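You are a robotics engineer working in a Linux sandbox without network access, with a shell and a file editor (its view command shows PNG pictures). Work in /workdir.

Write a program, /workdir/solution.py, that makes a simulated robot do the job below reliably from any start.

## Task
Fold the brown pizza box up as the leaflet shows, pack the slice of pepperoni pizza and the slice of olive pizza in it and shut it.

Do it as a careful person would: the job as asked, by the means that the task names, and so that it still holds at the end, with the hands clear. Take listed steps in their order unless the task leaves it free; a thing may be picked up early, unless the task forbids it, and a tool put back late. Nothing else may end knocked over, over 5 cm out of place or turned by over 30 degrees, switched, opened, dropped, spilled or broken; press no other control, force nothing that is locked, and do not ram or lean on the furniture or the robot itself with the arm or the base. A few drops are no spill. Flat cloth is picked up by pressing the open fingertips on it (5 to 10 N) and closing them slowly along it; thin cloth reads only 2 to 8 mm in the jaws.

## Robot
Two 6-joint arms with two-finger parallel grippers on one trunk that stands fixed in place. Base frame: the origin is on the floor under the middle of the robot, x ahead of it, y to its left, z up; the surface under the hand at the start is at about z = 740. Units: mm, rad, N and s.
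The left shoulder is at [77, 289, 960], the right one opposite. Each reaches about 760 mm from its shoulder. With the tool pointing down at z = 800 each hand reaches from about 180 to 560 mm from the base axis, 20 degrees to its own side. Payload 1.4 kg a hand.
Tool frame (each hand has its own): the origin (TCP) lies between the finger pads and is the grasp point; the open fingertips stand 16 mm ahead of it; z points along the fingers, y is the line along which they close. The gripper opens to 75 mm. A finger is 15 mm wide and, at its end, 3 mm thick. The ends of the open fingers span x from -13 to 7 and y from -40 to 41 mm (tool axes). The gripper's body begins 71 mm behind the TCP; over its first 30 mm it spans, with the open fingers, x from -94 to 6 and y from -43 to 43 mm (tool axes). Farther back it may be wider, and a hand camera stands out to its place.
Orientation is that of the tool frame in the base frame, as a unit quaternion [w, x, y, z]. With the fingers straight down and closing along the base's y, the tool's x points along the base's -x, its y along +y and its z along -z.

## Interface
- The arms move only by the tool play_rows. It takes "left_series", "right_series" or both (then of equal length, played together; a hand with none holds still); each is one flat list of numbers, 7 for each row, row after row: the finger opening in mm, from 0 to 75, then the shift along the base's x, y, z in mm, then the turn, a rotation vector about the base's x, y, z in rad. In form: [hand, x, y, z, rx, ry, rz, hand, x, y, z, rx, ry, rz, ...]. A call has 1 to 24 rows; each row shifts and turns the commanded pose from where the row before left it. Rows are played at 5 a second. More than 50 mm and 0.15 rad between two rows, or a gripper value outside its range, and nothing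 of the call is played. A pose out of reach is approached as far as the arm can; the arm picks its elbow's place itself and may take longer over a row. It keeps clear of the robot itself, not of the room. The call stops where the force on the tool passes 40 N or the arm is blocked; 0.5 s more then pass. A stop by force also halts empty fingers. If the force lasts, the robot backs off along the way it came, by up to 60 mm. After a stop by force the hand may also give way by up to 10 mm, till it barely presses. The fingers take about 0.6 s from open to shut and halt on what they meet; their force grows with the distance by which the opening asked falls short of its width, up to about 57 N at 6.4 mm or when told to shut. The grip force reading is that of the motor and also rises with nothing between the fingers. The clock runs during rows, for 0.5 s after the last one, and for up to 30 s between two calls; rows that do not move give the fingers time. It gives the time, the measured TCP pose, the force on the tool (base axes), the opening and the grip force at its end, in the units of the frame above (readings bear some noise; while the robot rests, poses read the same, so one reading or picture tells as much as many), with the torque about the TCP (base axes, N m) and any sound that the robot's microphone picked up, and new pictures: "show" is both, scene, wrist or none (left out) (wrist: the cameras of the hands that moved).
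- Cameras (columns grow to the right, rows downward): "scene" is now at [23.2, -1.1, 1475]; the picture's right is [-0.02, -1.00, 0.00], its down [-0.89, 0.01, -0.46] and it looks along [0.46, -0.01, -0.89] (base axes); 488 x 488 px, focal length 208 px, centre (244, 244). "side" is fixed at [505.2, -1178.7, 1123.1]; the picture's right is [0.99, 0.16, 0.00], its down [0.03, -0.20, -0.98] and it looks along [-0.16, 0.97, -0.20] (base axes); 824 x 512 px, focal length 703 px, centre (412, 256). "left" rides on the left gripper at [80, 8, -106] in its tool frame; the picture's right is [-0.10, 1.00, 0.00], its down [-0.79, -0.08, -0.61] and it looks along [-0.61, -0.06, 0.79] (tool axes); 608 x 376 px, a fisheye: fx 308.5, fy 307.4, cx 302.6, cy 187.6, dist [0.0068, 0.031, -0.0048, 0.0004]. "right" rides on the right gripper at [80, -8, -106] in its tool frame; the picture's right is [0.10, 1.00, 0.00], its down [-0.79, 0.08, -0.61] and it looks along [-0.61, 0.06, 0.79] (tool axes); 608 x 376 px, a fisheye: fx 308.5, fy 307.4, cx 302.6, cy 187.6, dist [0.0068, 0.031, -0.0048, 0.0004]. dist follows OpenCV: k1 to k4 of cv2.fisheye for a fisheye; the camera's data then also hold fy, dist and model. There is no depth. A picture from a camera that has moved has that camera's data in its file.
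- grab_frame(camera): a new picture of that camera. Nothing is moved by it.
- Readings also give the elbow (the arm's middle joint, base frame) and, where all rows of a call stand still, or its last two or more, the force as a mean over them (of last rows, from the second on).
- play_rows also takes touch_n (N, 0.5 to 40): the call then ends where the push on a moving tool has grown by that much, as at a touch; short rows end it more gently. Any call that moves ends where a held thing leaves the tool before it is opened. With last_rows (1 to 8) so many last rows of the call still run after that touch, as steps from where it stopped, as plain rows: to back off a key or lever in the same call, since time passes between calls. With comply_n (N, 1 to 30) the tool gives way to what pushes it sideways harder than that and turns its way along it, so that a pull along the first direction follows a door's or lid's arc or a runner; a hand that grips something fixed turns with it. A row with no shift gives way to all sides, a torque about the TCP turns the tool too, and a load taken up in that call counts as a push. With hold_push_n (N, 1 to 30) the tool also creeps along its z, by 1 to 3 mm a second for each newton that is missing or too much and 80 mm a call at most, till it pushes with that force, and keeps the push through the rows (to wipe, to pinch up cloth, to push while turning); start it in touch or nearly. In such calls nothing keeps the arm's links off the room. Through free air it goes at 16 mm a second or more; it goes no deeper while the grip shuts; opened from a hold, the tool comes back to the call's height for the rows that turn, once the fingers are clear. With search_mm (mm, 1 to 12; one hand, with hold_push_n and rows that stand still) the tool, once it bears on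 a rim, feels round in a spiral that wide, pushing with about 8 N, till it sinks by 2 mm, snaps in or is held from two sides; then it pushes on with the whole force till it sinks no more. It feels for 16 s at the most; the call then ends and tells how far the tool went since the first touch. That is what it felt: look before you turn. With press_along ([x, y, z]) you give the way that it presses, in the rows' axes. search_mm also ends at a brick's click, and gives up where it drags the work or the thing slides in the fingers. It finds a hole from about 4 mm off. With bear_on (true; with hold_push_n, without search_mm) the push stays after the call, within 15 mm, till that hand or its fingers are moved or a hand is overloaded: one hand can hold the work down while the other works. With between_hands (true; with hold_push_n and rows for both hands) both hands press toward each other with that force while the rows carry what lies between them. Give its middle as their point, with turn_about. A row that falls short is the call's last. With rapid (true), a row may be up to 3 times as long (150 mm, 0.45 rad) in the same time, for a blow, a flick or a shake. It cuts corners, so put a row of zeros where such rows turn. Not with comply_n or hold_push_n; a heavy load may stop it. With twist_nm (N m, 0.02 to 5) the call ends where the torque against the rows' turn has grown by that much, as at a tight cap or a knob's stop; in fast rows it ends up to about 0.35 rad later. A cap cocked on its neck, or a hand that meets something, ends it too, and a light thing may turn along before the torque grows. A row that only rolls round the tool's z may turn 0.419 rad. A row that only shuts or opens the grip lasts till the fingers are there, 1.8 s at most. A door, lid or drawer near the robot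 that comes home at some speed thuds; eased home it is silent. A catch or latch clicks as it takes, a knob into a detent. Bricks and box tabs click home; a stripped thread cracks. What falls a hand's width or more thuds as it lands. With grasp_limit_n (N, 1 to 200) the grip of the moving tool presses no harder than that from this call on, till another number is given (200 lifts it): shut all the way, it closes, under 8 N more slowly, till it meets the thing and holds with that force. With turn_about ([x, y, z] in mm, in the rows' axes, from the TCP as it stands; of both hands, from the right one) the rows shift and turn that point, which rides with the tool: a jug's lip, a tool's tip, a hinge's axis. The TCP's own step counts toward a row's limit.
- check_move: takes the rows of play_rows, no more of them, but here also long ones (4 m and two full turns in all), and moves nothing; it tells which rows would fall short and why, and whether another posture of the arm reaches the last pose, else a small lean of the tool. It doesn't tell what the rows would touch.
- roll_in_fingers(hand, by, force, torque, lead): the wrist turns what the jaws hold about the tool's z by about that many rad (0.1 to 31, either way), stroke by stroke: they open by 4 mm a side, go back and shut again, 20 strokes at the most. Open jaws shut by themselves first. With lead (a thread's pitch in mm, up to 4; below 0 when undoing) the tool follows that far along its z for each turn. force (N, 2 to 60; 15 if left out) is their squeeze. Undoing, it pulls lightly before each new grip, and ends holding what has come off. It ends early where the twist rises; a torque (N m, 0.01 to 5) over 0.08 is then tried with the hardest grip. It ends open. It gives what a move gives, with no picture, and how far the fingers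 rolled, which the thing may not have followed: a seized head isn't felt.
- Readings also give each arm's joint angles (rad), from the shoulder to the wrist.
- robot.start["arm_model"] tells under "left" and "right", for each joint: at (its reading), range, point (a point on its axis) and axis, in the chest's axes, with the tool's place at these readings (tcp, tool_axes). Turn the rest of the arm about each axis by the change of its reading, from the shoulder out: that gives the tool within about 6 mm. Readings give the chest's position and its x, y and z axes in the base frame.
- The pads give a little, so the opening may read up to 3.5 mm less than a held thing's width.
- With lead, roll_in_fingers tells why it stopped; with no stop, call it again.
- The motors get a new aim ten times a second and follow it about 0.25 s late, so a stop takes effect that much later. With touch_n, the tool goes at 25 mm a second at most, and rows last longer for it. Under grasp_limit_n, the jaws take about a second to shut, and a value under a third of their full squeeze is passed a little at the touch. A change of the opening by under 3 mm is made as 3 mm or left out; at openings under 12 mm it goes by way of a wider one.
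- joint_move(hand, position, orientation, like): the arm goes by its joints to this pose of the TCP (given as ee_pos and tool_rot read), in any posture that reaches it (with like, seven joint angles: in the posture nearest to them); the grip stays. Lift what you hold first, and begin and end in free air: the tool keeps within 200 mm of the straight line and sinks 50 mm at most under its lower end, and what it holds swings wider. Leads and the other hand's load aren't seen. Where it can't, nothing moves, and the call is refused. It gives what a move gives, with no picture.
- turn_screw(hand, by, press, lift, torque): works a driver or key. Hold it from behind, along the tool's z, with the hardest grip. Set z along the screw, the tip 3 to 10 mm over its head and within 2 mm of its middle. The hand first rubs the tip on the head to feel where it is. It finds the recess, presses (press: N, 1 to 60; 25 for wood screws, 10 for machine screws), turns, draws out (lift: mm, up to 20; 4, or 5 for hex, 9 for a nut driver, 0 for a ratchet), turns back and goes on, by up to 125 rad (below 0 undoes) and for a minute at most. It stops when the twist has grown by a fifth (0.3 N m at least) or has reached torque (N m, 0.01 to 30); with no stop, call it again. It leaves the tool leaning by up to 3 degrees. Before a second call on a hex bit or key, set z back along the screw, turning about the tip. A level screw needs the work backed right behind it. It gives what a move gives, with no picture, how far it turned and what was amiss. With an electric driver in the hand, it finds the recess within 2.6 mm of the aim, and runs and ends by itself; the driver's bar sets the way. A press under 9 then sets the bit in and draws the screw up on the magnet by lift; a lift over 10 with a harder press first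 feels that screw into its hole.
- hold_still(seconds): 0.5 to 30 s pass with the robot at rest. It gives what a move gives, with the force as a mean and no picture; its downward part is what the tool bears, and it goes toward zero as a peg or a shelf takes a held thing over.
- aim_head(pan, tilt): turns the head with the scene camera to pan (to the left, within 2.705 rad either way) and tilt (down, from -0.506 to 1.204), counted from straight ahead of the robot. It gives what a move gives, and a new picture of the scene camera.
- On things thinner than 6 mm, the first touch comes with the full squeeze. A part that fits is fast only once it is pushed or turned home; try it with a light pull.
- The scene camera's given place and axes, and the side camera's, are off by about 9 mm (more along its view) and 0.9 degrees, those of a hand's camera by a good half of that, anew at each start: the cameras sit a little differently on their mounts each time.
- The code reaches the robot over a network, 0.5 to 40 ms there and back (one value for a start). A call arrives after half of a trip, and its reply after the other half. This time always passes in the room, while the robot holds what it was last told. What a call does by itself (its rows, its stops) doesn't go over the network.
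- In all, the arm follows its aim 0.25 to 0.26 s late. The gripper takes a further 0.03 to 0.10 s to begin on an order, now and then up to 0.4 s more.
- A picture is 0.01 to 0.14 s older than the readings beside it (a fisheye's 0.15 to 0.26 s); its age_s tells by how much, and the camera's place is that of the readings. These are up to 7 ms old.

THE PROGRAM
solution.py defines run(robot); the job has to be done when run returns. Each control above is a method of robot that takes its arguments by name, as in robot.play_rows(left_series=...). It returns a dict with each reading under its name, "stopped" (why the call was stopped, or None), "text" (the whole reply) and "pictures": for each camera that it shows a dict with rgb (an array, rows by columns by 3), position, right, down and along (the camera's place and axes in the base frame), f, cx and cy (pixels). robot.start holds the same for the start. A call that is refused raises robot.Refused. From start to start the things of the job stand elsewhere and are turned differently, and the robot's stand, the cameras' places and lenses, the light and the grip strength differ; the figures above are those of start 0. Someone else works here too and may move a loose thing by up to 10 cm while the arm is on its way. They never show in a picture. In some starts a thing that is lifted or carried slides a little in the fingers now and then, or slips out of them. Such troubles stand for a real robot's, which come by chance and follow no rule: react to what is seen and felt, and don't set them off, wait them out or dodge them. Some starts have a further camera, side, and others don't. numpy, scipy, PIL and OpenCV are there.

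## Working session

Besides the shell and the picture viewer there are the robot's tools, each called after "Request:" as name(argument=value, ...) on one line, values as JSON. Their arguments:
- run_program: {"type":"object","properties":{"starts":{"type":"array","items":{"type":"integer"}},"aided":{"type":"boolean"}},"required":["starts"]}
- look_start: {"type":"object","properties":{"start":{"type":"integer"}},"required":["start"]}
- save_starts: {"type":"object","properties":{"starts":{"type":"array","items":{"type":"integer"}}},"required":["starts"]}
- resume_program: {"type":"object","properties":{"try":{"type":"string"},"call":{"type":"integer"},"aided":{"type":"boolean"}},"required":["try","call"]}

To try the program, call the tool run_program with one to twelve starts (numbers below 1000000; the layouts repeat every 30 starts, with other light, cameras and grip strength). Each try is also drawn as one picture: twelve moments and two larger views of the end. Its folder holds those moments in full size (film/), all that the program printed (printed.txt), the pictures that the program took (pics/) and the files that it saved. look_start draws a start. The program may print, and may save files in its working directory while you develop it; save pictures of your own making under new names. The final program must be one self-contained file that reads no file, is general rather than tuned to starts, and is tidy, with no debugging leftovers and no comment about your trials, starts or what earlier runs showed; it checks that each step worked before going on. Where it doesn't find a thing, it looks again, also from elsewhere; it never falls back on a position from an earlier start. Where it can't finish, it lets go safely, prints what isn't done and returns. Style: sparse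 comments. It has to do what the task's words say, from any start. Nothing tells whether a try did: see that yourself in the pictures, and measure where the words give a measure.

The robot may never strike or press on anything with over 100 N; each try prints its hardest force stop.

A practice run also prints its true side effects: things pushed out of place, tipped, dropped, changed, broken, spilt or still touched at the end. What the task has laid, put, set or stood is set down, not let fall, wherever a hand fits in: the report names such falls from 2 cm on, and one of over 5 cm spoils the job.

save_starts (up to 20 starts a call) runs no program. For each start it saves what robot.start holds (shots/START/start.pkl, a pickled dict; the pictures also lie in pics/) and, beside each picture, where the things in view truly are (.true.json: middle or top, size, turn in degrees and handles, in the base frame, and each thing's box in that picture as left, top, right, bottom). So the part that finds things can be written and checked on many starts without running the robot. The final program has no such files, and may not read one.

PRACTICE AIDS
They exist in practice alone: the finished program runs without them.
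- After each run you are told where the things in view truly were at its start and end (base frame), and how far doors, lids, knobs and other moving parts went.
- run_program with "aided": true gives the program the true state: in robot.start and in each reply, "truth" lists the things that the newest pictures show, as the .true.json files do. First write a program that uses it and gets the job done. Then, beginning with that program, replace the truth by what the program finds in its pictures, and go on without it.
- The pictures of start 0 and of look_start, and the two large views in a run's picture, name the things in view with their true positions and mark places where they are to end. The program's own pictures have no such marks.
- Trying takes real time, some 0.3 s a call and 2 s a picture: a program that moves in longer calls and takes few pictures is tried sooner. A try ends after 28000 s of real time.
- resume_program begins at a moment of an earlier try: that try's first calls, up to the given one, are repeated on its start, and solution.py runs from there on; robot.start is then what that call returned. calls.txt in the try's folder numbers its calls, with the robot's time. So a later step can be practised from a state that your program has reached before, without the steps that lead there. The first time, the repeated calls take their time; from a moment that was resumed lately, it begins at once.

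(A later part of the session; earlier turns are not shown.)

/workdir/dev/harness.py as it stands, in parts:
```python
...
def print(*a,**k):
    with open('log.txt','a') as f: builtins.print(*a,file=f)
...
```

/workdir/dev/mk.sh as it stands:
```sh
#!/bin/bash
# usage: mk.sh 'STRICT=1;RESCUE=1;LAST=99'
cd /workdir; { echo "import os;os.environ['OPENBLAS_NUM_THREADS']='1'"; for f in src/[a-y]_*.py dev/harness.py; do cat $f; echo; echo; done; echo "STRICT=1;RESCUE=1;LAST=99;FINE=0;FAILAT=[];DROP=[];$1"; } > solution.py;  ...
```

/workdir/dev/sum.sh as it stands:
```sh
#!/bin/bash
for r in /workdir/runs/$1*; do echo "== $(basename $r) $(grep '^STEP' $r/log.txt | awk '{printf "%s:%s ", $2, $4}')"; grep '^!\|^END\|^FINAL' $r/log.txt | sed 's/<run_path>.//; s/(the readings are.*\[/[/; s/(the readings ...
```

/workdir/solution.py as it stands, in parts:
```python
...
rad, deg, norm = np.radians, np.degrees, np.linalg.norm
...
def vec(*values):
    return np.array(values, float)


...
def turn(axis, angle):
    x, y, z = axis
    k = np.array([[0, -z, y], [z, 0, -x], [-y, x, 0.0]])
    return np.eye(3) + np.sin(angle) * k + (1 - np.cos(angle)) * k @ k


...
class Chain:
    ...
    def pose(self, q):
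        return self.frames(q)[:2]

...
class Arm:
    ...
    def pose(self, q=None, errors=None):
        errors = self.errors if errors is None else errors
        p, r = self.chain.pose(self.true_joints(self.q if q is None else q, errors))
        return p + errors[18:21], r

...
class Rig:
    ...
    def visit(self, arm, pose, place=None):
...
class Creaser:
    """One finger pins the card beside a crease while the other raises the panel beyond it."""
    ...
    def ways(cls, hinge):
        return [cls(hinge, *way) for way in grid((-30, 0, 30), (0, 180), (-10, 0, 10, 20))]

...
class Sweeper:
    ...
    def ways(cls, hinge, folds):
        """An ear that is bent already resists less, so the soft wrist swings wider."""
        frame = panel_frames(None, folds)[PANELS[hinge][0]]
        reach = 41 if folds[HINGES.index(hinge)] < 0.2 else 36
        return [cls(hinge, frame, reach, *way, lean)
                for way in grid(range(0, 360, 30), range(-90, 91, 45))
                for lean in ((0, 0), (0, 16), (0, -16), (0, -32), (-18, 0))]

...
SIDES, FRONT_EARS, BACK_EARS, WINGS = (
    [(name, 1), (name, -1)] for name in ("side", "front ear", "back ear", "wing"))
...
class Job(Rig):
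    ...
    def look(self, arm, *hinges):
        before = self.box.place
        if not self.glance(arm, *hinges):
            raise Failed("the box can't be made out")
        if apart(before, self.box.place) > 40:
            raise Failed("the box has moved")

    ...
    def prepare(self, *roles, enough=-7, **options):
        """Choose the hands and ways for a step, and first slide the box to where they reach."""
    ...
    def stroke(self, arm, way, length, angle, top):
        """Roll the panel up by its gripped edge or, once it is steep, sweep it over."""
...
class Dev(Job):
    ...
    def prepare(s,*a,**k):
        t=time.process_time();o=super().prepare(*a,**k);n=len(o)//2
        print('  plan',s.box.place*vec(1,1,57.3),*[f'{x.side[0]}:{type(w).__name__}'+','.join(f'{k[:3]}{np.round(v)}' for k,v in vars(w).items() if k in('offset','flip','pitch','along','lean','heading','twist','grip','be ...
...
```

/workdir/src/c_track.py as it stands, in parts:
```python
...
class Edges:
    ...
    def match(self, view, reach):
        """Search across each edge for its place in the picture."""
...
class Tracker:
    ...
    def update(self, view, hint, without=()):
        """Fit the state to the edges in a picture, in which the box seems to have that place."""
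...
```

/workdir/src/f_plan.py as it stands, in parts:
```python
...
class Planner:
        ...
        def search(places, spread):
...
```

Request:
run_program(starts=[215,219,213,220,216,212], aided=true)

```text
start 215: the program ran to its end; ended at 1321 s after 569 calls; force stops 0; side effects: none; picture: runs/095_start215/film.png
truly, at the start (base frame, mm): brown pizza box middle [442.0, 63.0, 741.0], turned -17.0 degrees; slice of pepperoni pizza middle [369.0, -365.0, 761.0], turned -105.0 degrees; brown pizza box inside top [443.0, 64.0, 743.0], turned -17.0 degrees; slice of olive pizza middle [377.0, -258.0, 761.0], turned 77.0 degrees; brown pizza box left lid wing middle [413.0, 312.0, 741.0], turned to 0.0 degrees (shut 90.0, open 0.0); wooden serving board middle [373.0, -312.0, 746.0], turned -5.0 degrees; brown pizza box left back ear middle [371.0, 205.0, 741.0], turned to 0.0 degrees (shut 90.0, open 0.0); brown pizza box inner wall middle [393.0, -100.0, 741.0], turned to 0.0 degrees (shut 90.0, open 0.0); brown pizza box lid flap middle [540.0, 380.0, 741.0], turned to 0.0 degrees (shut 90.0, open 0.0); brown pizza box lid middle [509.0, 279.0, 741.0], turned to 0.0 degrees (shut 90.0, open 0.0); brown pizza box wall top middle [400.0, -74.0, 741.0], turned to -0.0 degrees (shut 90.0, open 0.0); brown pizza box front wall middle [409.0, -48.0, 741.0], turned to -0.0 degrees (shut 90.0, open 0.0); brown pizza box left front ear middle [302.0, -17.0, 741.0], turned to -0.0 degrees (shut 90.0, open 0.0); brown pizza box back wall middle [476.0, 173.0, 741.0], turned to -0.0 degrees (shut 90.0, open 0.0); brown pizza box right front ear middle [514.0, -82.0, 741.0], turned to -0.0 degrees (shut 90.0, open 0.0); brown pizza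 box left side middle [337.0, 95.0, 741.0], turned to 0.0 degrees (shut 90.0, open 0.0)
truly, at the end (base frame, mm): brown pizza box middle [372.0, 149.0, 742.0], turned -2.0 degrees; slice of pepperoni pizza middle [369.0, -365.0, 761.0], turned -105.0 degrees; brown pizza box inside top [372.0, 151.0, 743.0], turned -2.0 degrees; slice of olive pizza middle [377.0, -258.0, 761.0], turned 77.0 degrees; brown pizza box left lid wing middle [279.0, 382.0, 742.0], turned to 0.1 degrees (shut 90.0, open 0.0); brown pizza box lid flap middle [383.0, 481.0, 742.0], turned to 0.1 degrees (shut 90.0, open 0.0); brown pizza box lid middle [380.0, 376.0, 741.0], turned to 0.0 degrees (shut 90.0, open 0.0); wooden serving board middle [373.0, -312.0, 746.0], turned -5.0 degrees; brown pizza box left back ear middle [315.0, 240.0, 766.0], turned to 89.9 degrees (shut 90.0, open 0.0); brown pizza box back wall middle [376.0, 265.0, 742.0], turned to -0.0 degrees (shut 90.0, open 0.0); brown pizza box right lid wing middle [480.0, 375.0, 742.0], turned to 0.1 degrees (shut 90.0, open 0.0); brown pizza box right back ear middle [435.0, 236.0, 766.0], turned to 89.8 degrees (shut 90.0, open 0.0); brown pizza box left side middle [285.0, 152.0, 766.0], turned to 89.2 degrees (shut 90.0, open 0.0)
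truly, parts that move: brown pizza box left lid wing turns from 90 (shut) to 0 (open) degrees: 0 at the start, 0 to 0.1 on the way, 0.1 at the end; brown pizza box left back ear turns from 90 (shut) to 0 (open) degrees: 0 at the start, -1.6 to 172 on the way, 89.9 at the end; brown pizza box inner wall turns from 90 (shut) to 0 (open) degrees: 0 at the start, 0 to 108.3 on the way, 88.5 at the end; brown pizza box lid flap turns from 90 (shut) to 0 (open) degrees: 0 at the start, 0 to 0.1 on the way, 0.1 at the end; brown pizza box lid turns from 90 (shut) to 0 (open) degrees: 0 at the start, -0.1 to 0.1 on the way, 0 at the end; brown pizza box wall top turns from 90 (shut) to 0 (open) degrees: -0 at the start, -0.2 to 97.2 on the way, 90.6 at the end; brown pizza box front wall turns from 90 (shut) to 0 (open) degrees: -0 at the start, -0 to 90.8 on the way, 89.4 at the end; brown pizza box left front ear turns from 90 (shut) to 0 (open) degrees: -0 at the start, -1.7 to 168.4 on the way, 89.6 at the end

start 219: the program ran to its end; ended at 1668 s after 742 calls; force stops 0; side effects: none; picture: runs/095_start219/film.png
truly, at the start (base frame, mm): brown pizza box middle [314.0, 79.0, 741.0], turned 11.0 degrees; slice of pepperoni pizza middle [350.0, -206.0, 761.0], turned 20.0 degrees; brown pizza box inside top [314.0, 81.0, 743.0], turned 11.0 degrees; slice of olive pizza middle [258.0, -261.0, 761.0], turned -158.0 degrees; wooden serving board middle [304.0, -234.0, 746.0], turned 120.0 degrees; brown pizza box right side middle [423.0, 100.0, 741.0], turned to 0.0 degrees (shut 90.0, open 0.0); brown pizza box back wall middle [292.0, 193.0, 741.0], turned to -0.0 degrees (shut 90.0, open 0.0); brown pizza box front wall middle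 [336.0, -35.0, 741.0], turned to -0.0 degrees (shut 90.0, open 0.0); brown pizza box left side middle [205.0, 58.0, 741.0], turned to 0.0 degrees (shut 90.0, open 0.0); brown pizza box wall top middle [341.0, -62.0, 741.0], turned to -0.0 degrees (shut 90.0, open 0.0); brown pizza box right back ear middle [401.0, 213.0, 741.0], turned to 0.0 degrees (shut 90.0, open 0.0); brown pizza box inner wall middle [346.0, -88.0, 741.0], turned to 0.0 degrees (shut 90.0, open 0.0); brown pizza box right front ear middle [445.0, -16.0, 741.0], turned to -0.0 degrees (shut 90.0, open 0.0); brown pizza box left back ear middle [184.0, 171.0, 741.0], turned to 0.0 degrees (shut 90.0, open 0.0); brown pizza box left front ear middle [228.0, -57.0, 741.0], turned to -0.0 degrees (shut 90.0, open 0.0); brown pizza box lid middle [271.0, 301.0, 741.0], turned to 0.0 degrees (shut 90.0, open 0.0)
truly, at the end (base frame, mm): brown pizza box middle [351.0, 55.0, 741.0], turned -15.0 degrees; slice of pepperoni pizza middle [335.0, 27.0, 752.0], turned 46.0 degrees; brown pizza box inside top [351.0, 56.0, 743.0], turned -15.0 degrees; slice of olive pizza middle [367.0, 100.0, 752.0], turned -133.0 degrees; wooden serving board middle [304.0, -234.0, 746.0], turned 120.0 degrees; brown pizza box left back ear middle [316.0, 156.0, 766.0], turned to 89.4 degrees (shut 90.0, open 0.0); brown pizza box back wall middle [375.0, 144.0, 766.0], turned to 87.0 degrees (shut 90.0, open 0.0); brown pizza box left lid wing middle [273.0, 79.0, 778.0], turned to 90.4 degrees (shut 90.0, open 0.0)
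truly, parts that move: brown pizza box right side turns from 90 (shut) to 0 (open) degrees: 0 at the start, 0 to 138.1 on the way, 90.2 at the end; brown pizza box back wall turns from 90 (shut) to 0 (open) degrees: -0 at the start, -0.8 to 90.5 on the way, 87 at the end; brown pizza box front wall turns from 90 (shut) to 0 (open) degrees: -0 at the start, -0 to 91 on the way, 89.4 at the end; brown pizza box left side turns from 90 (shut) to 0 (open) degrees: 0 at the start, 0 to 135.6 on the way, 89.3 at the end; brown pizza box wall top turns from 90 (shut) to 0 (open) degrees: -0 at the start, -0.2 to 97.5 on the way, 90.6 at the end; brown pizza box right back ear turns from 90 (shut) to 0 (open) degrees: 0 at the start, -6.7 to 172 on the way, 89.4 at the end; brown pizza box inner wall turns from 90 (shut) to 0 (open) degrees: 0 at the start, 0 to 107.8 on the way, 89.3 at the end; brown pizza box right front ear turns from 90 (shut) to 0 (open) degrees: -0 at the start, -6.7 to 166.4 on the way, 89.6 at the end

start 213: the program ran to its end; ended at 1737 s after 766 calls; force stops 2, the hardest at 40 N; side effects: none; picture: runs/095_start213/film.png
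truly, at the start (base frame, mm): brown pizza box middle [422.0, 230.0, 741.0], turned -5.0 degrees; slice of pepperoni pizza middle [421.0, -167.0, 761.0], turned -48.0 degrees; brown pizza box inside top [422.0, 232.0, 743.0], turned -5.0 degrees; slice of olive pizza middle [337.0, -101.0, 761.0], turned 134.0 degrees; brown pizza box left side middle [312.0, 241.0, 741.0], turned to 0.0 degrees (shut 90.0, open 0.0); brown pizza box left back ear middle [323.0, 355.0, 741.0], turned to 0.0 degrees (shut 90.0, open 0.0); brown pizza box left front ear middle [301.0, 124.0, 741.0], turned to -0.0 degrees (shut 90.0, open 0.0); brown pizza box back wall middle [433.0, 346.0, 741.0], turned to -0.0 degrees (shut 90.0, open 0.0); brown pizza box front wall middle [411.0, 115.0, 741.0], turned to -0.0 degrees (shut 90.0, open 0.0); brown pizza box wall top middle [409.0, 88.0, 741.0], turned to -0.0 degrees (shut 90.0, open 0.0); brown pizza box left lid wing middle [343.0, 468.0, 741.0], turned to 0.0 degrees (shut 90.0, open 0.0); brown pizza box inner wall middle [406.0, 61.0, 741.0], turned to 0.0 degrees (shut 90.0, open 0.0); brown pizza box right side middle [532.0, 220.0, 741.0], turned to 0.0 degrees (shut 90.0, open 0.0); brown pizza box lid middle [443.0, 456.0, 741.0], turned to 0.0 degrees (shut 90.0, open 0.0); brown pizza box right back ear middle [543.0, 335.0, 741.0], turned to 0.0 degrees (shut 90.0, open 0.0); brown pizza box right front ear middle [521.0, 103.0, 741.0], turned to -0.0 degrees (shut 90.0, open 0.0)
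truly, at the end (base frame, mm): brown pizza box middle [356.0, 138.0, 741.0], turned 2.0 degrees; slice of pepperoni pizza middle [363.0, 106.0, 752.0], turned -88.0 degrees; brown pizza box inside top [356.0, 139.0, 743.0], turned 2.0 degrees; slice of olive pizza middle [347.0, 166.0, 752.0], turned 93.0 degrees; brown pizza box left back ear middle [292.0, 223.0, 766.0], turned to 89.4 degrees (shut 90.0, open 0.0); brown pizza box back wall middle [352.0, 230.0, 766.0], turned to 88.1 degrees (shut 90.0, open 0.0); brown pizza box right back ear middle [411.0, 228.0, 765.0], turned to 89.9 degrees (shut 90.0, open 0.0); brown pizza box left lid wing middle [275.0, 138.0, 767.0], turned to 93.0 degrees (shut 90.0, open 0.0); brown pizza box lid middle [356.0, 144.0, 786.0], turned to 94.1 degrees (shut 90.0, open 0.0); brown pizza box left side middle [269.0, 134.0, 766.0], turned to 89.5 degrees (shut 90.0, open 0.0); wooden serving board middle [379.0, -134.0, 746.0], turned 52.0 degrees
truly, parts that move: brown pizza box left side turns from 90 (shut) to 0 (open) degrees: 0 at the start, 0 to 136.4 on the way, 89.5 at the end; brown pizza box left back ear turns from 90 (shut) to 0 (open) degrees: 0 at the start, -3.5 to 172 on the way, 89.4 at the end; brown pizza box left front ear turns from 90 (shut) to 0 (open) degrees: -0 at the start, -3.5 to 172 on the way, 89.6 at the end; brown pizza box back wall turns from 90 (shut) to 0 (open) degrees: -0 at the start, -0.3 to 90.5 on the way, 88.1 at the end; brown pizza box front wall turns from 90 (shut) to 0 (open) degrees: -0 at the start, -0.1 to 91.3 on the way, 89.4 at the end; brown pizza box wall top turns from 90 (shut) to 0 (open) degrees: -0 at the start, -0.3 to 98.3 on the way, 89.5 at the end;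 brown pizza box left lid wing turns from 90 (shut) to 0 (open) degrees: 0 at the start, 0 to 172 on the way, 93 at the end; brown pizza box inner wall turns from 90 (shut) to 0 (open) degrees: 0 at the start, 0 to 108.4 on the way, 89.7 at the end

start 220: the program ran to its end; ended at 1765 s after 770 calls; force stops 1, the hardest at 40 N; side effects: none; picture: runs/095_start220/film.png
truly, at the start (base frame, mm): brown pizza box middle [375.0, 157.0, 741.0], turned -15.0 degrees; slice of pepperoni pizza middle [563.0, -224.0, 761.0], turned -75.0 degrees; brown pizza box inside top [375.0, 159.0, 743.0], turned -15.0 degrees; slice of olive pizza middle [517.0, -128.0, 761.0], turned 107.0 degrees; brown pizza box left side middle [268.0, 187.0, 741.0], turned to 0.0 degrees (shut 90.0, open 0.0); brown pizza box front wall middle [344.0, 46.0, 741.0], turned to -0.0 degrees (shut 90.0, open 0.0); brown pizza box left front ear middle [237.0, 73.0, 741.0], turned to -0.0 degrees (shut 90.0, open 0.0); brown pizza box wall top middle [336.0, 19.0, 741.0], turned to -0.0 degrees (shut 90.0, open 0.0); brown pizza box inner wall middle [329.0, -7.0, 741.0], turned to 0.0 degrees (shut 90.0, open 0.0); brown pizza box right side middle [481.0, 128.0, 741.0], turned to 0.0 degrees (shut 90.0, open 0.0); brown pizza box left back ear middle [299.0, 298.0, 741.0], turned to 0.0 degrees (shut 90.0, open 0.0); brown pizza box back wall middle [405.0, 269.0, 741.0], turned to -0.0 degrees (shut 90.0, open 0.0); brown pizza box right front ear middle [450.0, 14.0, 741.0], turned to -0.0 degrees (shut 90.0, open 0.0); brown pizza box right back ear middle [512.0, 239.0, 741.0], turned to 0.0 degrees (shut 90.0, open 0.0); brown pizza box lid middle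 [435.0, 375.0, 741.0], turned to 0.0 degrees (shut 90.0, open 0.0); brown pizza box left lid wing middle [339.0, 405.0, 741.0], turned to 0.0 degrees (shut 90.0, open 0.0)
truly, at the end (base frame, mm): brown pizza box middle [365.0, 104.0, 741.0], turned 0.0 degrees; slice of pepperoni pizza middle [404.0, 112.0, 752.0], turned 29.0 degrees; brown pizza box inside top [365.0, 106.0, 743.0], turned 0.0 degrees; slice of olive pizza middle [331.0, 92.0, 752.0], turned -151.0 degrees; brown pizza box left back ear middle [306.0, 193.0, 766.0], turned to 89.5 degrees (shut 90.0, open 0.0); brown pizza box back wall middle [365.0, 197.0, 766.0], turned to 87.5 degrees (shut 90.0, open 0.0); brown pizza box right back ear middle [425.0, 192.0, 765.0], turned to 89.4 degrees (shut 90.0, open 0.0); brown pizza box left lid wing middle [283.0, 109.0, 767.0], turned to 89.9 degrees (shut 90.0, open 0.0); brown pizza box left side middle [278.0, 104.0, 766.0], turned to 89.6 degrees (shut 90.0, open 0.0); brown pizza box lid middle [365.0, 111.0, 786.0], turned to 94.7 degrees (shut 90.0, open 0.0)
truly, parts that move: brown pizza box left side turns from 90 (shut) to 0 (open) degrees: 0 at the start, 0 to 134.7 on the way, 89.6 at the end; brown pizza box front wall turns from 90 (shut) to 0 (open) degrees: -0 at the start, -0.4 to 91.1 on the way, 89.4 at the end; brown pizza box left front ear turns from 90 (shut) to 0 (open) degrees: -0 at the start, -1 to 172 on the way, 89.6 at the end; brown pizza box wall top turns from 90 (shut) to 0 (open) degrees: -0 at the start, -0.2 to 98.3 on the way, 89.8 at the end; brown pizza box inner wall turns from 90 (shut) to 0 (open) degrees: 0 at the start, 0 to 108.9 on the way, 89.4 at the end; brown pizza box right side turns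 from 90 (shut) to 0 (open) degrees: 0 at the start, 0 to 137.8 on the way, 90 at the end; brown pizza box left back ear turns from 90 (shut) to 0 (open) degrees: 0 at the start, -1 to 172 on the way, 89.5 at the end; brown pizza box back wall turns from 90 (shut) to 0 (open) degrees: -0 at the start, -0.6 to 90.5 on the way, 87.5 at the end

start 216: the program ran to its end; ended at 1830 s after 811 calls; force stops 0; side effects: none; picture: runs/095_start216/film.png
truly, at the start (base frame, mm): brown pizza box middle [370.0, 222.0, 741.0], turned 8.0 degrees; slice of pepperoni pizza middle [453.0, -179.0, 761.0], turned -95.0 degrees; brown pizza box inside top [370.0, 224.0, 743.0], turned 8.0 degrees; slice of olive pizza middle [442.0, -73.0, 761.0], turned 87.0 degrees; brown pizza box front wall middle [385.0, 108.0, 741.0], turned to -0.0 degrees (shut 90.0, open 0.0); brown pizza box wall top middle [389.0, 81.0, 741.0], turned to -0.0 degrees (shut 90.0, open 0.0); brown pizza box left side middle [260.0, 208.0, 741.0], turned to 0.0 degrees (shut 90.0, open 0.0); brown pizza box left front ear middle [276.0, 91.0, 741.0], turned to -0.0 degrees (shut 90.0, open 0.0); brown pizza box inner wall middle [392.0, 54.0, 741.0], turned to 0.0 degrees (shut 90.0, open 0.0); brown pizza box right side middle [480.0, 237.0, 741.0], turned to 0.0 degrees (shut 90.0, open 0.0); brown pizza box right front ear middle [495.0, 121.0, 741.0], turned to -0.0 degrees (shut 90.0, open 0.0); brown pizza box back wall middle [355.0, 337.0, 741.0], turned to -0.0 degrees (shut 90.0, open 0.0); brown pizza box left back ear middle [245.0, 322.0, 741.0], turned to 0.0 degrees (shut 90.0, open 0.0); brown pizza box right back ear middle [464.0, 351.0, 741.0],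 turned to 0.0 degrees (shut 90.0, open 0.0); brown pizza box lid middle [340.0, 447.0, 741.0], turned to 0.0 degrees (shut 90.0, open 0.0); brown pizza box left lid wing middle [240.0, 437.0, 741.0], turned to 0.0 degrees (shut 90.0, open 0.0)
truly, at the end (base frame, mm): brown pizza box middle [335.0, 125.0, 741.0], turned -19.0 degrees; slice of pepperoni pizza middle [360.0, 160.0, 752.0], turned -139.0 degrees; brown pizza box inside top [336.0, 126.0, 743.0], turned -19.0 degrees; slice of olive pizza middle [325.0, 95.0, 752.0], turned 40.0 degrees; brown pizza box left lid wing middle [328.0, 354.0, 807.0], turned to 94.1 degrees (shut 90.0, open 0.0); brown pizza box lid flap middle [433.0, 411.0, 837.0], turned to 60.1 degrees (shut 90.0, open 0.0); brown pizza box lid middle [406.0, 331.0, 789.0], turned to -2.0 degrees (shut 90.0, open 0.0); brown pizza box left back ear middle [307.0, 228.0, 766.0], turned to 89.5 degrees (shut 90.0, open 0.0); brown pizza box right lid wing middle [482.0, 301.0, 807.0], turned to 90.2 degrees (shut 90.0, open 0.0); brown pizza box back wall middle [372.0, 233.0, 750.0], turned to 21.8 degrees (shut 90.0, open 0.0); brown pizza box left side middle [253.0, 153.0, 766.0], turned to 89.2 degrees (shut 90.0, open 0.0); brown pizza box right back ear middle [420.0, 189.0, 766.0], turned to 89.2 degrees (shut 90.0, open 0.0)
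truly, parts that move: brown pizza box front wall turns from 90 (shut) to 0 (open) degrees: -0 at the start, -0.1 to 90.7 on the way, 89.4 at the end; brown pizza box wall top turns from 90 (shut) to 0 (open) degrees: -0 at the start, -0.3 to 98.3 on the way, 90.1 at the end; brown pizza box left side turns from 90 (shut) to 0 (open) degrees: 0 at the start, 0 to 134.6 on the way, 89.2 at the end; brown pizza box left front ear turns from 90 (shut) to 0 (open) degrees: -0 at the start, -0.8 to 170.2 on the way, 89.6 at the end; brown pizza box inner wall turns from 90 (shut) to 0 (open) degrees: 0 at the start, 0 to 107.4 on the way, 89.1 at the end; brown pizza box right side turns from 90 (shut) to 0 (open) degrees: 0 at the start, 0 to 137.2 on the way, 89.6 at the end; brown pizza box right front ear turns from 90 (shut) to 0 (open) degrees: -0 at the start, -5 to 172 on the way, 89.6 at the end; brown pizza box back wall turns from 90 (shut) to 0 (open) degrees: -0 at the start, -0.9 to 75.6 on the way, 21.8 at the end

start 212: the program ran to its end; ended at 1781 s after 904 calls; force stops 0; side effects: none; picture: runs/095_start212/film.png
truly, at the start (base frame, mm): brown pizza box middle [449.0, 195.0, 741.0], turned 1.0 degrees; slice of pepperoni pizza middle [573.0, -222.0, 761.0], turned -144.0 degrees; brown pizza box inside top [449.0, 196.0, 743.0], turned 1.0 degrees; slice of olive pizza middle [647.0, -145.0, 761.0], turned 38.0 degrees; brown pizza box left lid wing middle [344.0, 422.0, 741.0], turned to 0.0 degrees (shut 90.0, open 0.0); brown pizza box lid flap middle [442.0, 527.0, 741.0], turned to 0.0 degrees (shut 90.0, open 0.0); brown pizza box lid middle [445.0, 421.0, 741.0], turned to 0.0 degrees (shut 90.0, open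 0.0); brown pizza box left back ear middle [336.0, 308.0, 741.0], turned to 0.0 degrees (shut 90.0, open 0.0); brown pizza box right lid wing middle [545.0, 426.0, 741.0], turned to 0.0 degrees (shut 90.0, open 0.0); brown pizza box back wall middle [447.0, 310.0, 741.0], turned to -0.0 degrees (shut 90.0, open 0.0); brown pizza box right back ear middle [557.0, 312.0, 741.0], turned to 0.0 degrees (shut 90.0, open 0.0); brown pizza box left side middle [338.0, 192.0, 741.0], turned to 0.0 degrees (shut 90.0, open 0.0)
truly, at the end (base frame, mm): brown pizza box middle [395.0, 107.0, 741.0], turned -11.0 degrees; slice of pepperoni pizza middle [359.0, 124.0, 752.0], turned -39.0 degrees; brown pizza box inside top [395.0, 109.0, 743.0], turned -11.0 degrees; slice of olive pizza middle [429.0, 90.0, 752.0], turned -42.0 degrees; brown pizza box left back ear middle [353.0, 205.0, 766.0], turned to 89.4 degrees (shut 90.0, open 0.0); brown pizza box back wall middle [412.0, 198.0, 766.0], turned to 87.5 degrees (shut 90.0, open 0.0); brown pizza box left lid wing middle [315.0, 127.0, 767.0], turned to 89.8 degrees (shut 90.0, open 0.0); brown pizza box left side middle [309.0, 123.0, 766.0], turned to 89.6 degrees (shut 90.0, open 0.0); brown pizza box right back ear middle [470.0, 183.0, 766.0], turned to 89.4 degrees (shut 90.0, open 0.0)
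truly, parts that move: brown pizza box left lid wing turns from 90 (shut) to 0 (open) degrees: 0 at the start, 0 to 172 on the way, 89.8 at the end; brown pizza box lid flap turns from 90 (shut) to 0 (open) degrees: 0 at the start, 0 to 118.4 on the way, 85 at the end; brown pizza box lid turns from 90 (shut) to 0 (open) degrees: 0 at the start, -6.5 to 94.7 on the way, 94.7 at the end; brown pizza box left back ear turns from 90 (shut) to 0 (open) degrees: 0 at the start, 0 to 171.4 on the way, 89.4 at the end; brown pizza box right lid wing turns from 90 (shut) to 0 (open) degrees: 0 at the start, 0 to 172 on the way, 93.7 at the end; brown pizza box back wall turns from 90 (shut) to 0 (open) degrees: -0 at the start, -0.4 to 90.5 on the way, 87.5 at the end; brown pizza box right back ear turns from 90 (shut) to 0 (open) degrees: 0 at the start, -3.5 to 164.5 on the way, 89.4 at the end; brown pizza box left side turns from 90 (shut) to 0 (open) degrees: 0 at the start, 0 to 130.7 on the way, 89.6 at the end
```

```bash
cd /workdir; sed -i 's/| grep -v "FAILED Failed: row"/| grep -v "^! [0-9]* row.*held thing\\|heard click"/' dev/sum.sh; dev/sum.sh 095 110 9 | cut -c1-180; awk '/^STEP 10/{f=1} f{print; if(++n>24) exit}' runs/095_start215/log.txt | cut -c1-130
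```

```text
== 095_start212 0:0 1:48 2:213 3:228 4:260 5:291 6:310 7:328 8:411 9:423 10:425 11:540 12:576 13:610 14:636 15:804 
! 454 FAILED the crease doesn't take crease:2101
! 480 FAILED the crease doesn't take crease:2101
! 731 FAILED row 15 (right hand): the held thing lef pack:2449 serve:2476 visit:1240 travel:1227 play:2774 pla
END done 903 1780.8
FINAL s-=90 s+=90 fe+=90 be+=89 fe-=90 be-=89 front=91 top=90 inner=89 w+=94 w-=90 flap=86 back=88 lid=94
== 095_start213 0:0 1:48 2:210 3:224 4:256 5:287 6:305 7:337 8:424 9:436 10:438 11:503 12:557 13:590 14:616 15:720 
! 86 row 20 (left hand): F at 40 N 
! 88 FAILED row 20 (left hand): the force on the to raise_side:2696 crease:2105 stroke:2156 play:2774 play:116
! 176 row 22 (left hand): F at 40 N 
! 178 FAILED row 22 (left hand): the force on the to raise_side:2696 crease:2105 stroke:2156 play:2774 play:11
! 183 MOVED leaflet [553.7 211.2  -0.1] [563.1 211.4  -0.1]
END done 765 1736.5
FINAL s-=90 fe-=90 be-=89 s+=90 fe+=90 be+=90 front=90 top=90 inner=90 w+=90 w-=93 flap=86 back=88 lid=94
== 095_start215 0:0 1:43 2:180 3:198 4:216 5:233 6:271 7:309 8:388 9:400 10:402 
! 428 FAILED the crease doesn't take crease:2101
! 459 FAILED the crease doesn't take crease:2101
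! 482 FAILED the crease doesn't take crease:2101
! 511 FAILED the crease doesn't take crease:2101
! 539 FAILED the crease doesn't take crease:2101
! 567 FAILED the crease doesn't take crease:2101
END 567 Failed("raise the lid's wings") []
FINAL s-=89 fe-=91 be-=90 s+=90 fe+=90 be+=90 front=91 top=91 inner=88 w+=0 back=-0 lid=0 flap=0 w-=0
== 095_start216 0:0 1:47 2:193 3:208 4:238 5:270 6:286 7:321 8:412 9:424 10:426 11:524 12:581 13:609 14:637 15:769 
! 774 FAILED the box can't be made out shut:2555 prepare:2823 prepare:2039 carry:2826 carry:2047 pinch:2072 lo
! 781 FAILED the box can't be made out shut:2555 prepare:2823 prepare:2039 carry:2826 carry:2047 pinch:2072 lo
! 788 FAILED the box can't be made out shut:2555 prepare:2823 prepare:2039 carry:2826 carry:2047 pinch:2072 lo
! 795 FAILED the box can't be made out shut:2555 prepare:2823 prepare:2039 carry:2826 carry:2047 pinch:2072 lo
! 802 FAILED the box can't be made out shut:2555 prepare:2823 prepare:2039 carry:2826 carry:2047 pinch:2072 lo
! 809 FAILED the box can't be made out shut:2555 prepare:2823 prepare:2039 carry:2826 carry:2047 pinch:2072 lo
END 809 Failed('shut the lid') []
FINAL s+=89 fe+=91 be+=89 s-=89 fe-=90 be-=90 front=90 top=90 inner=89 w+=90 w-=94 flap=60 back=22 lid=-2
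== 095_start219 0:0 1:45 2:166 3:177 4:207 5:239 6:256 7:288 8:375 9:387 10:389 11:452 12:502 13:533 14:558 15:692 
! 583 FAILED row 10 (right hand): the held thing lef pack:2449 serve:2476 visit:1240 travel:1227 play:2774 pla
END done 741 1668.3
FINAL s+=91 fe+=90 be+=89 s-=89 fe-=91 be-=89 front=91 top=90 inner=89 w+=93 w-=90 flap=90 back=87 lid=88
== 095_start220 0:0 1:48 2:193 3:208 4:239 5:268 6:285 7:316 8:411 9:423 10:425 11:467 12:516 13:547 14:571 15:701 
! 93 row 22 (left hand): F at 40 N 
! 95 FAILED row 22 (left hand): the force on the to raise_side:2696 crease:2105 stroke:2142 play:2774 play:116
END done 769 1765.0
FINAL s+=90 fe+=90 be+=89 s-=90 fe-=90 be-=90 front=90 top=90 inner=89 w+=94 w-=90 flap=85 back=88 lid=95
STEP 10 call 402 0s cpu46 raise the lid's wings
  plan [398.  153.3  -5.8] l:Creaserpit0.0,hea-90.0,cos0.0 0s
    405 travel:1227 l[ 90. 238. 74.] lag[ 8.3 0.3 -0.2] w74.7 g0.0 F[-2. 0. -0.] |  393 157 742 -5.0 0
    406 crease:2095 l[140. 236. 76.] lag[ 0.4 1.9 -2. ] w74.7 g0.0 F[-3. -0. 0.] |  393 157 742 -5.0 0
  L407 l ok0.88 e[-2.9 -1.1 -0.2] 
    408 stroke:2119 l[ 87. 236. 12.] lag[ 1.7 1.6 -1.2] w74.7 g0.0 F[1. 0. 0.] |  393 157 742 -5.0 0
    409 stroke:2119 l[ 90. 238. 10.] lag[-1.1 0.2 1.3] w74.7 g0.0 F[ 0. -1. 1.] |  393 157 742 -5.0 0
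    410 stroke:2119 l[ 87. 239. 10.] lag[ 2.5 -0.4 1.2] w74.7 g0.1 F[-0. -1. 1.] |  393 157 742 -5.0 0
    411 stroke:2119 l[ 87. 237. 9.] lag[1.2 0.8 2.4] w74.7 g0.1 F[ 1. -0. 1.] |  393 157 742 -5.0 0
    412 stroke:2127 l[ 90. 235. -1.] lag[-3.1 2.6 1. ] w60.8 g9.5 F[ 3. 1. 14.] | w+=2 394 157 742 -5.0 0
    413 stroke:2142 l[ 75. 233. 9.] lag[7.2 5. 7.5] w47.9 g0.1 F[ 5. 1. 14.] | w+=0 394 156 742 -5.0 0
    414 crease:2095 l[142. 236. 77.] lag[-1. 1.7 -2.9] w74.8 g0.1 F[-3. -0. 0.] |  392 156 742 -5.0 0
  L415 l ok0.88 e[-2.2 -0.1  0.1] w+=0-4 
    416 stroke:2119 l[ 88. 238. 12.] lag[ 0.4 -0.4 -0.9] w74.8 g0.1 F[-0. -0. 1.] |  392 156 742 -5.0 0
    417 stroke:2127 l[ 91. 237. -1.] lag[-3.6 1.3 1.1] w60.2 g9.8 F[ 3. 0. 14.] | w+=2 393 156 742 -5.0 0
    418 stroke:2142 l[ 74. 235. 9.] lag[9.1 3. 7.2] w49.1 g0.1 F[ 5. 2. 15.] | w+=0 393 156 742 -5.0 0
    419 crease:2095 l[142. 238. 74.] lag[-1.1 0.4 -0.2] w75.0 g0.1 F[-3. -0. -0.] |  392 156 742 -5.0 0
  L420 l ok0.85 e[-2.1 -0.4  0.2] w+=0-4 
    421 stroke:2119 l[ 88. 241. 10.] lag[ 0.8 -3.4 1.2] w75.0 g0.1 F[ 1. -0. 0.] |  392 156 742 -5.0 0
    422 stroke:2119 l[ 93. 242. 11.] lag[-3.8 -2. -0.7] w75.0 g0.1 F[-1. -0. 1.] |  392 156 742 -5.0 0
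    423 stroke:2119 l[ 93. 239. 12.] lag[-4.5 1.1 -1.3] w75.0 g0.2 F[ 2. 0. -0.] |  392 156 742 -5.0 0
    424 stroke:2119 l[ 89. 239. 13.] lag[-0.6 -0.5 -2.6] w75.0 g0.1 F[ 2. -0. -1.] |  392 156 742 -5.0 0
    425 stroke:2127 l[ 89. 236. -1.] lag[-2. 2.1 1.2] w62.8 g7.6 F[ 3. 0. 14.] | w+=3 392 156 742 -5.0 0
    426 stroke:2142 l[ 73. 233. 11.] lag[8.1 4.6 6.5] w49.8 g0.1 F[ 6. 2. 15.] | w+=0 392 155 742 -5.0 0
    427 crease:2095 l[141. 238. 74.] lag[-0.3 0.3 -0.3] w74.7 g0.1 F[-3. -0. -0.] |  391 155 742 -4.0 0
```

```bash
cd /workdir && cat > dev/ws.py <<'EOF'
import re,glob,sys
for pat in sys.argv[1:]:
  for f in sorted(glob.glob(f'/workdir/runs/{pat}*/log.txt')):
    step=None;A={};out=[];last=None;cur=''
    for l in open(f):
        if l.startswith('STEP'): step=int(l.split()[1]); cur+=' |' if step in(1,10,11,12) else ''
        ch=dict((k,int(v)) for k,v in re.findall(r'(\S+)=(-?\d+)',l.split('|')[-1])) if re.match(r'    \d',l) else {}
        if ' stroke:' in l:
            w,g=map(float,re.search(r' w([\d.]+) g([\d.]+)',l).groups())
            if last is not None: cur+=f' {last[0]:.0f}/{last[1]:.0f}>{max([v for k,v in ch.items() if k in last[2]] or [0])}';last=None;done=True
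            elif w<73 and g>4 and not done:
                ks=[k for k in {1:['s+','s-'],10:['w+'],11:['w-'],12:['flap']}[step] if A.get(k,0)<4]
                done=True
                if ks and not any(4<=A.get(k,0)<60 for k in('s+','s-')): last=w,g,ks
        else: done=False
        A.update(ch)
    print(f.split('/')[3].replace('_start',':'),cur[:150])
EOF
python3 dev/ws.py 081 092 095
```

```text
081:100  | 55/9>8 57/12>40 | 55/10>5 | 61/10>7 | 57/13>46
081:101  | 56/14>8 29/4>0 | 57/10>0 56/10>0 61/11>0 59/11>6 | 60/11>49 | 57/10>45Traceback (most recent call last):
  File "/workdir/dev/ws.py", line 9, in <module>
    w,g=map(float,re.search(r' w([\d.]+) g([\d.]+)',l).groups())
                  ^^^^^^^^^^^^^^^^^^^^^^^^^^^^^^^^^^^^^^^^^^^
AttributeError: 'NoneType' object has no attribute 'groups'
```

```bash
cd /workdir && sed -i "s/ g(\[\\\\d.\]+)/ g(-?[\\\\d.]+)/; s/r' w(\[/r' w(-?[/" dev/ws.py && python3 dev/ws.py 081 092 095 2>&1 | tail -30
```

```text
081:100  | 55/9>8 57/12>40 | 55/10>5 | 61/10>7 | 57/13>46
081:101  | 56/14>8 29/4>0 | 57/10>0 56/10>0 61/11>0 59/11>6 | 60/11>49 | 57/10>45
Traceback (most recent call last):
  File "/workdir/dev/ws.py", line 9, in <module>
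    w,g=map(float,re.search(r' w(-?[\d.]+) g(-?[\d.]+)',l).groups())
                  ^^^^^^^^^^^^^^^^^^^^^^^^^^^^^^^^^^^^^^^^^^^^^^^
AttributeError: 'NoneType' object has no attribute 'groups'
```

```bash
cd /workdir && sed -i "s/if ' stroke:' in l:/if ' stroke:' in l and l[0]==' ':/" dev/ws.py && python3 dev/ws.py 081 092 095 2>&1 | tail -28
```

```text
081:102  | 57/12>9 30/5>0 59/12>40 | 58/12>0 58/13>9 | 61/12>50 | 58/11>45
081:103  | 58/20>41 58/10>39 | 60/7>16 | 62/9>50 | 59/12>45
081:104  | 56/15>6 57/15>41 | 57/9>13 | 60/13>51 | 56/14>44
081:106  | 60/11>12 30/4>0 59/11>41 | 60/6>13 | 60/11>50 | 59/13>49
081:107  | 55/5>3 57/7>0 59/13>12 | 58/11>0 61/9>13 | 61/12>19 | 62/13>50
081:108  | 60/12>15 58/12>8 | 57/11>6 | 60/6>50 | 60/6>47
081:109  | 56/16>40 57/8>0 56/9>38 | 60/6>7 | 59/12>49 | 55/10>47
081:91  | 60/8>20 29/5>0 | 57/12>12 | 59/5>50 | 58/11>47
081:97  | 56/13>41 29/4>0 | 60/11>15 | 62/11>51 | 58/10>47
081:99  | 57/9>40 28/6>0 58/12>41 | 58/10>11 | 62/10>50 | 57/9>46
092:110  | 56/6>4 58/11>40 | 57/10>10 | 59/6>7 | 59/10>47
092:111  | 57/11>39 29/4>0 59/10>42 | 59/9>48 | 63/9>55 | 56/13>46
092:112  | 58/11>40 29/5>0 30/5>0 | 61/11>18 | 60/10>49 | 61/10>53
092:113  | 54/12>8 29/5>0 | 58/9>8 | 60/8>50 | 57/7>46
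092:114  | 56/10>40 56/14>9 | 58/9>18 | 60/9>49 | 60/11>51
092:115  | 57/10>8 30/5>0 58/11>41 | 58/11>12 | 60/12>9 | 58/10>46
092:116  | 57/9>9 58/5>40 | 58/12>8 | 58/10>50 | 62/7>51
092:117  | 58/10>39 28/5>0 | 60/6>7 | 60/11>50 | 60/10>50
092:118  | 58/9>0 58/12>11 30/4>0 | 60/8>5 | 59/14>0 61/12>0 61/12>15 | 61/13>48
092:119  | 58/10>40 29/6>0 58/12>40 | 57/11>0 61/8>12 | 59/11>50 | 56/10>47
092:129  | 57/8>38 29/6>0 28/7>0 | 59/10>10 | 58/13>49 | 56/12>44
092:131  | 52/4>0 29/6>0 29/5>0 | 60/8>48 | 60/11>51 | 58/12>47
095:212  | 57/16>41 56/9>7 | 56/11>0 60/8>0 56/10>0 55/8>0 56/10>0 57/13>0 56/10>0 57/12>0 55/9>8 | 62/8>49 | 60/12>47
095:213  | 58/10>41 55/6>3 57/9>41 | 59/11>18 | 60/8>49 | 59/10>47
095:215  | 56/12>14 56/7>3 54/9>40 | 61/10>0 60/10>0 63/8>0 60/10>0 61/11>0 60/8>0 60/8>0 60/10>0 57/6>0 57/8>0 58/13>0 57/6>0 58/7>0 60/11>0 57/8>0 58/13>0 5
095:216  | 55/8>38 58/12>14 | 56/9>0 60/7>8 | 60/7>11 | 58/13>45
095:219  | 56/9>13 57/13>12 | 59/9>3 57/9>13 | 61/9>19 | 56/9>46
095:220  | 60/8>9 30/5>0 58/14>41 | 60/8>10 | 58/12>50 | 56/11>46
```

```bash
cd /workdir && cat > exp/w1.py <<'EOF'
def fine(job,arm,way,hinge,every=2):
    real=Dev.play
    def play(**k):
        if 'grasp_limit_n' not in k or k['grasp_limit_n']>100: return real(job,**k)
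        o=''
        while arm.rows:
            rest=arm.rows[every:];del arm.rows[every:];real(job,**k);arm.rows=rest
            B=turn(Z,job.box.x[2]);p,r=arm.pose();p=(p-vec(*job.box.x[:2],740))@B;r=B.T@r;y=r[:,1]*np.sign(r[:,1]@way.out);h=y*(arm.width/2+1.25);L=job.robot.last
            if arm.width<68: print('F in %.1f/%.1f out %.1f/%.1f y%.1f lean %.1f yaw %.1f pitch %.1f w%.1f g%.1f Fz%.0f ang %.1f'%((p-h-way.point)@way.out,(p-h)[2],(p+h-way.point)@way.out,(p+h)[2],(p-way.point)@way.axis,deg(np.arcsin(y[2])),deg(y@way.axis),deg(r[2,0]),arm.width,L[arm.side+'_grip_force'],L[arm.side+'_force'][2],job.robot.live.get(hinge,-1)))
    job.play=play
def exp(job):
    for hinge in WINGS:
        arm,way=job.prepare(Creaser.ways(hinge))
        job.visit(arm,way.pose(0,75,22,75));job.look(arm)
        fine(job,arm,way,hinge,3)
        job.stroke(arm,way,38,0,180)
        del job.play
EOF
dev/mk.sh 'STRICT=0;RESCUE=0'; cat exp/w1.py >> solution.py
```

```text
(no output)
```

Request:
resume_program(try="095_start215", call=402, aided=true)

```text
start 215: the program ran to its end; ended at 978 s after 49 calls; force stops 0; side effects: pizza box lid is still touched; picture: runs/096_start215/film.png
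truly, at the start (base frame, mm): brown pizza box middle [442.0, 63.0, 741.0], turned -17.0 degrees; slice of pepperoni pizza middle [369.0, -365.0, 761.0], turned -105.0 degrees; brown pizza box inside top [443.0, 64.0, 743.0], turned -17.0 degrees; slice of olive pizza middle [377.0, -258.0, 761.0], turned 77.0 degrees; brown pizza box left lid wing middle [413.0, 312.0, 741.0], turned to 0.0 degrees (shut 90.0, open 0.0); wooden serving board middle [373.0, -312.0, 746.0], turned -5.0 degrees; brown pizza box left back ear middle [371.0, 205.0, 741.0], turned to 0.0 degrees (shut 90.0, open 0.0); brown pizza box inner wall middle [393.0, -100.0, 741.0], turned to 0.0 degrees (shut 90.0, open 0.0); brown pizza box lid flap middle [540.0, 380.0, 741.0], turned to 0.0 degrees (shut 90.0, open 0.0); brown pizza box lid middle [509.0, 279.0, 741.0], turned to 0.0 degrees (shut 90.0, open 0.0); brown pizza box wall top middle [400.0, -74.0, 741.0], turned to -0.0 degrees (shut 90.0, open 0.0); brown pizza box front wall middle [409.0, -48.0, 741.0], turned to -0.0 degrees (shut 90.0, open 0.0); brown pizza box left front ear middle [302.0, -17.0, 741.0], turned to -0.0 degrees (shut 90.0, open 0.0); brown pizza box back wall middle [476.0, 173.0, 741.0], turned to -0.0 degrees (shut 90.0, open 0.0); brown pizza box right front ear middle [514.0, -82.0, 741.0], turned to -0.0 degrees (shut 90.0, open 0.0); brown pizza box left side middle [337.0, 95.0, 741.0], turned to 0.0 degrees (shut 90.0, open 0.0)
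truly, at the end (base frame, mm): brown pizza box middle [393.0, 156.0, 742.0], turned -5.0 degrees; slice of pepperoni pizza middle [369.0, -365.0, 761.0], turned -105.0 degrees; brown pizza box inside top [393.0, 158.0, 743.0], turned -5.0 degrees; slice of olive pizza middle [377.0, -258.0, 761.0], turned 77.0 degrees; brown pizza box left lid wing middle [313.0, 393.0, 747.0], turned to 15.7 degrees (shut 90.0, open 0.0); brown pizza box lid middle [413.0, 382.0, 741.0], turned to 0.0 degrees (shut 90.0, open 0.0); brown pizza box lid flap middle [422.0, 487.0, 741.0], turned to 0.1 degrees (shut 90.0, open 0.0); brown pizza box back wall middle [403.0, 271.0, 742.0], turned to -0.0 degrees (shut 90.0, open 0.0); brown pizza box left back ear middle [341.0, 249.0, 766.0], turned to 90.0 degrees (shut 90.0, open 0.0); brown pizza box right lid wing middle [513.0, 376.0, 742.0], turned to 0.1 degrees (shut 90.0, open 0.0); brown pizza box right back ear middle [460.0, 239.0, 766.0], turned to 89.9 degrees (shut 90.0, open 0.0); brown pizza box left side middle [307.0, 164.0, 766.0], turned to 89.2 degrees (shut 90.0, open 0.0); brown pizza box right side middle [479.0, 149.0, 766.0], turned to 89.9 degrees (shut 90.0, open 0.0); brown pizza box left front ear middle [328.0, 73.0, 766.0], turned to 89.6 degrees (shut 90.0, open 0.0); wooden serving board middle [373.0, -312.0, 746.0], turned -5.0 degrees; brown pizza box inner wall middle [386.0, 72.0, 766.0], turned to 88.5 degrees (shut 90.0, open 0.0)
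truly, parts that move: brown pizza box left lid wing turns from 90 (shut) to 0 (open) degrees: 0 at the start, 0 to 33 on the way, 15.7 at the end; brown pizza box left back ear turns from 90 (shut) to 0 (open) degrees: 0 at the start, -1.6 to 172 on the way, 90 at the end; brown pizza box inner wall turns from 90 (shut) to 0 (open) degrees: 0 at the start, 0 to 108.3 on the way, 88.5 at the end; brown pizza box lid flap turns from 90 (shut) to 0 (open) degrees: 0 at the start, 0 to 0.1 on the way, 0.1 at the end; brown pizza box lid turns from 90 (shut) to 0 (open) degrees: 0 at the start, -0.1 to 0.1 on the way, 0 at the end; brown pizza box wall top turns from 90 (shut) to 0 (open) degrees: -0 at the start, -0.2 to 97.2 on the way, 90.7 at the end; brown pizza box front wall turns from 90 (shut) to 0 (open) degrees: -0 at the start, -0 to 90.8 on the way, 89.4 at the end; brown pizza box left front ear turns from 90 (shut) to 0 (open) degrees: -0 at the start, -1.7 to 168.4 on the way, 89.6 at the end
```

```bash
cd /workdir && grep -v '^    ' runs/096*/log.txt | cut -c1-130
```

```text
RESUMED /workdir/runs/095_start215/ck10.key
  plan [398.  153.3  -5.8] l:Creaserpit0.0,hea-90.0,cos0.0 0s
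  L406 l ok0.88 e[-2.5 -1.1 -0.3] 
F in -26.1/1.0 out 40.5/-2.7 y1.2 lean -3.1 yaw -0.2 pitch -0.5 w64.2 g0.2 Fz15 ang 0.2
F in -25.7/0.5 out 38.4/-2.8 y0.4 lean -3.0 yaw -0.2 pitch -0.5 w61.7 g2.8 Fz14 ang 0.5
F in -22.4/1.1 out 38.9/-1.0 y1.4 lean -1.9 yaw -0.1 pitch -0.4 w58.9 g6.7 Fz16 ang 1.9
F in -22.8/0.8 out 38.6/-0.8 y0.5 lean -1.5 yaw -0.2 pitch -0.4 w58.9 g6.2 Fz16 ang 2.5
F in -22.4/0.2 out 37.2/0.6 y0.5 lean 0.4 yaw -0.2 pitch -0.4 w57.1 g16.0 Fz20 ang 5.7
F in -23.8/0.2 out 35.5/2.7 y1.1 lean 2.4 yaw -0.2 pitch -0.7 w56.8 g15.1 Fz19 ang 9.1
F in -26.0/-0.1 out 30.0/6.8 y1.3 lean 7.0 yaw -0.4 pitch -0.9 w53.9 g0.0 Fz18 ang 0.0
F in -27.2/-1.0 out 24.6/10.0 y1.9 lean 12.1 yaw -0.5 pitch -1.0 w50.4 g0.1 Fz18 ang 0.1
F in -27.7/-1.5 out 22.5/14.8 y2.4 lean 17.9 yaw -0.6 pitch -1.0 w50.3 g0.0 Fz18 ang 0.1
F in -28.3/-2.2 out 19.7/18.9 y2.8 lean 23.8 yaw -0.6 pitch -1.1 w50.0 g0.0 Fz17 ang 0.1
F in -28.1/-2.0 out 14.3/21.6 y2.4 lean 29.1 yaw -0.8 pitch -1.3 w46.1 g0.1 Fz17 ang 0.1
F in -28.3/-2.2 out 13.0/23.1 y2.7 lean 31.4 yaw -0.9 pitch -1.6 w46.0 g0.1 Fz16 ang 0.1
  plan [398.5 154.   -5.6] l:Creaserpit0.0,hea270.0,cos0.0 0s
  L431 l ok0.85 e[-3.  -0.3 -0.2] 
F in -19.6/1.7 out 48.0/-0.8 y-2.0 lean -2.1 yaw 0.1 pitch -0.2 w65.1 g0.1 Fz22 ang 0.1
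F in -18.4/1.9 out 44.9/-0.4 y-1.6 lean -2.0 yaw -0.0 pitch -0.2 w60.9 g0.1 Fz23 ang 0.1
F in -17.7/1.6 out 44.5/-0.1 y-1.6 lean -1.6 yaw -0.1 pitch -0.4 w59.7 g11.0 Fz24 ang 0.8
F in -17.7/1.8 out 44.4/0.7 y-1.8 lean -1.1 yaw -0.1 pitch -0.4 w59.6 g10.6 Fz24 ang 1.6
F in -16.7/0.8 out 45.4/2.0 y-2.2 lean 1.1 yaw 0.1 pitch -0.9 w59.6 g9.7 Fz24 ang 4.5
F in -18.5/1.4 out 43.4/3.9 y-1.8 lean 2.3 yaw 0.1 pitch -0.9 w59.5 g13.9 Fz25 ang 6.8
F in -18.8/1.8 out 42.0/10.3 y-1.5 lean 8.0 yaw 0.1 pitch -0.9 w58.9 g14.1 Fz27 ang 15.5
F in -18.6/1.5 out 40.0/16.2 y-1.2 lean 14.1 yaw 0.1 pitch -0.7 w57.9 g16.7 Fz25 ang 24.9
F in -18.9/1.3 out 37.1/21.1 y-1.4 lean 19.4 yaw 0.2 pitch -0.5 w56.8 g10.3 Fz24 ang 33.0
F in -14.1/1.3 out 31.0/23.2 y-1.5 lean 25.9 yaw 0.3 pitch -0.3 w47.6 g0.1 Fz24 ang 19.7
F in -14.8/1.0 out 27.7/26.9 y-1.5 lean 31.3 yaw 0.5 pitch -0.4 w47.3 g0.1 Fz22 ang 15.7
F in -14.5/1.0 out 26.9/28.6 y-0.9 lean 33.7 yaw 0.6 pitch -0.6 w47.3 g0.1 Fz24 ang 15.7
```

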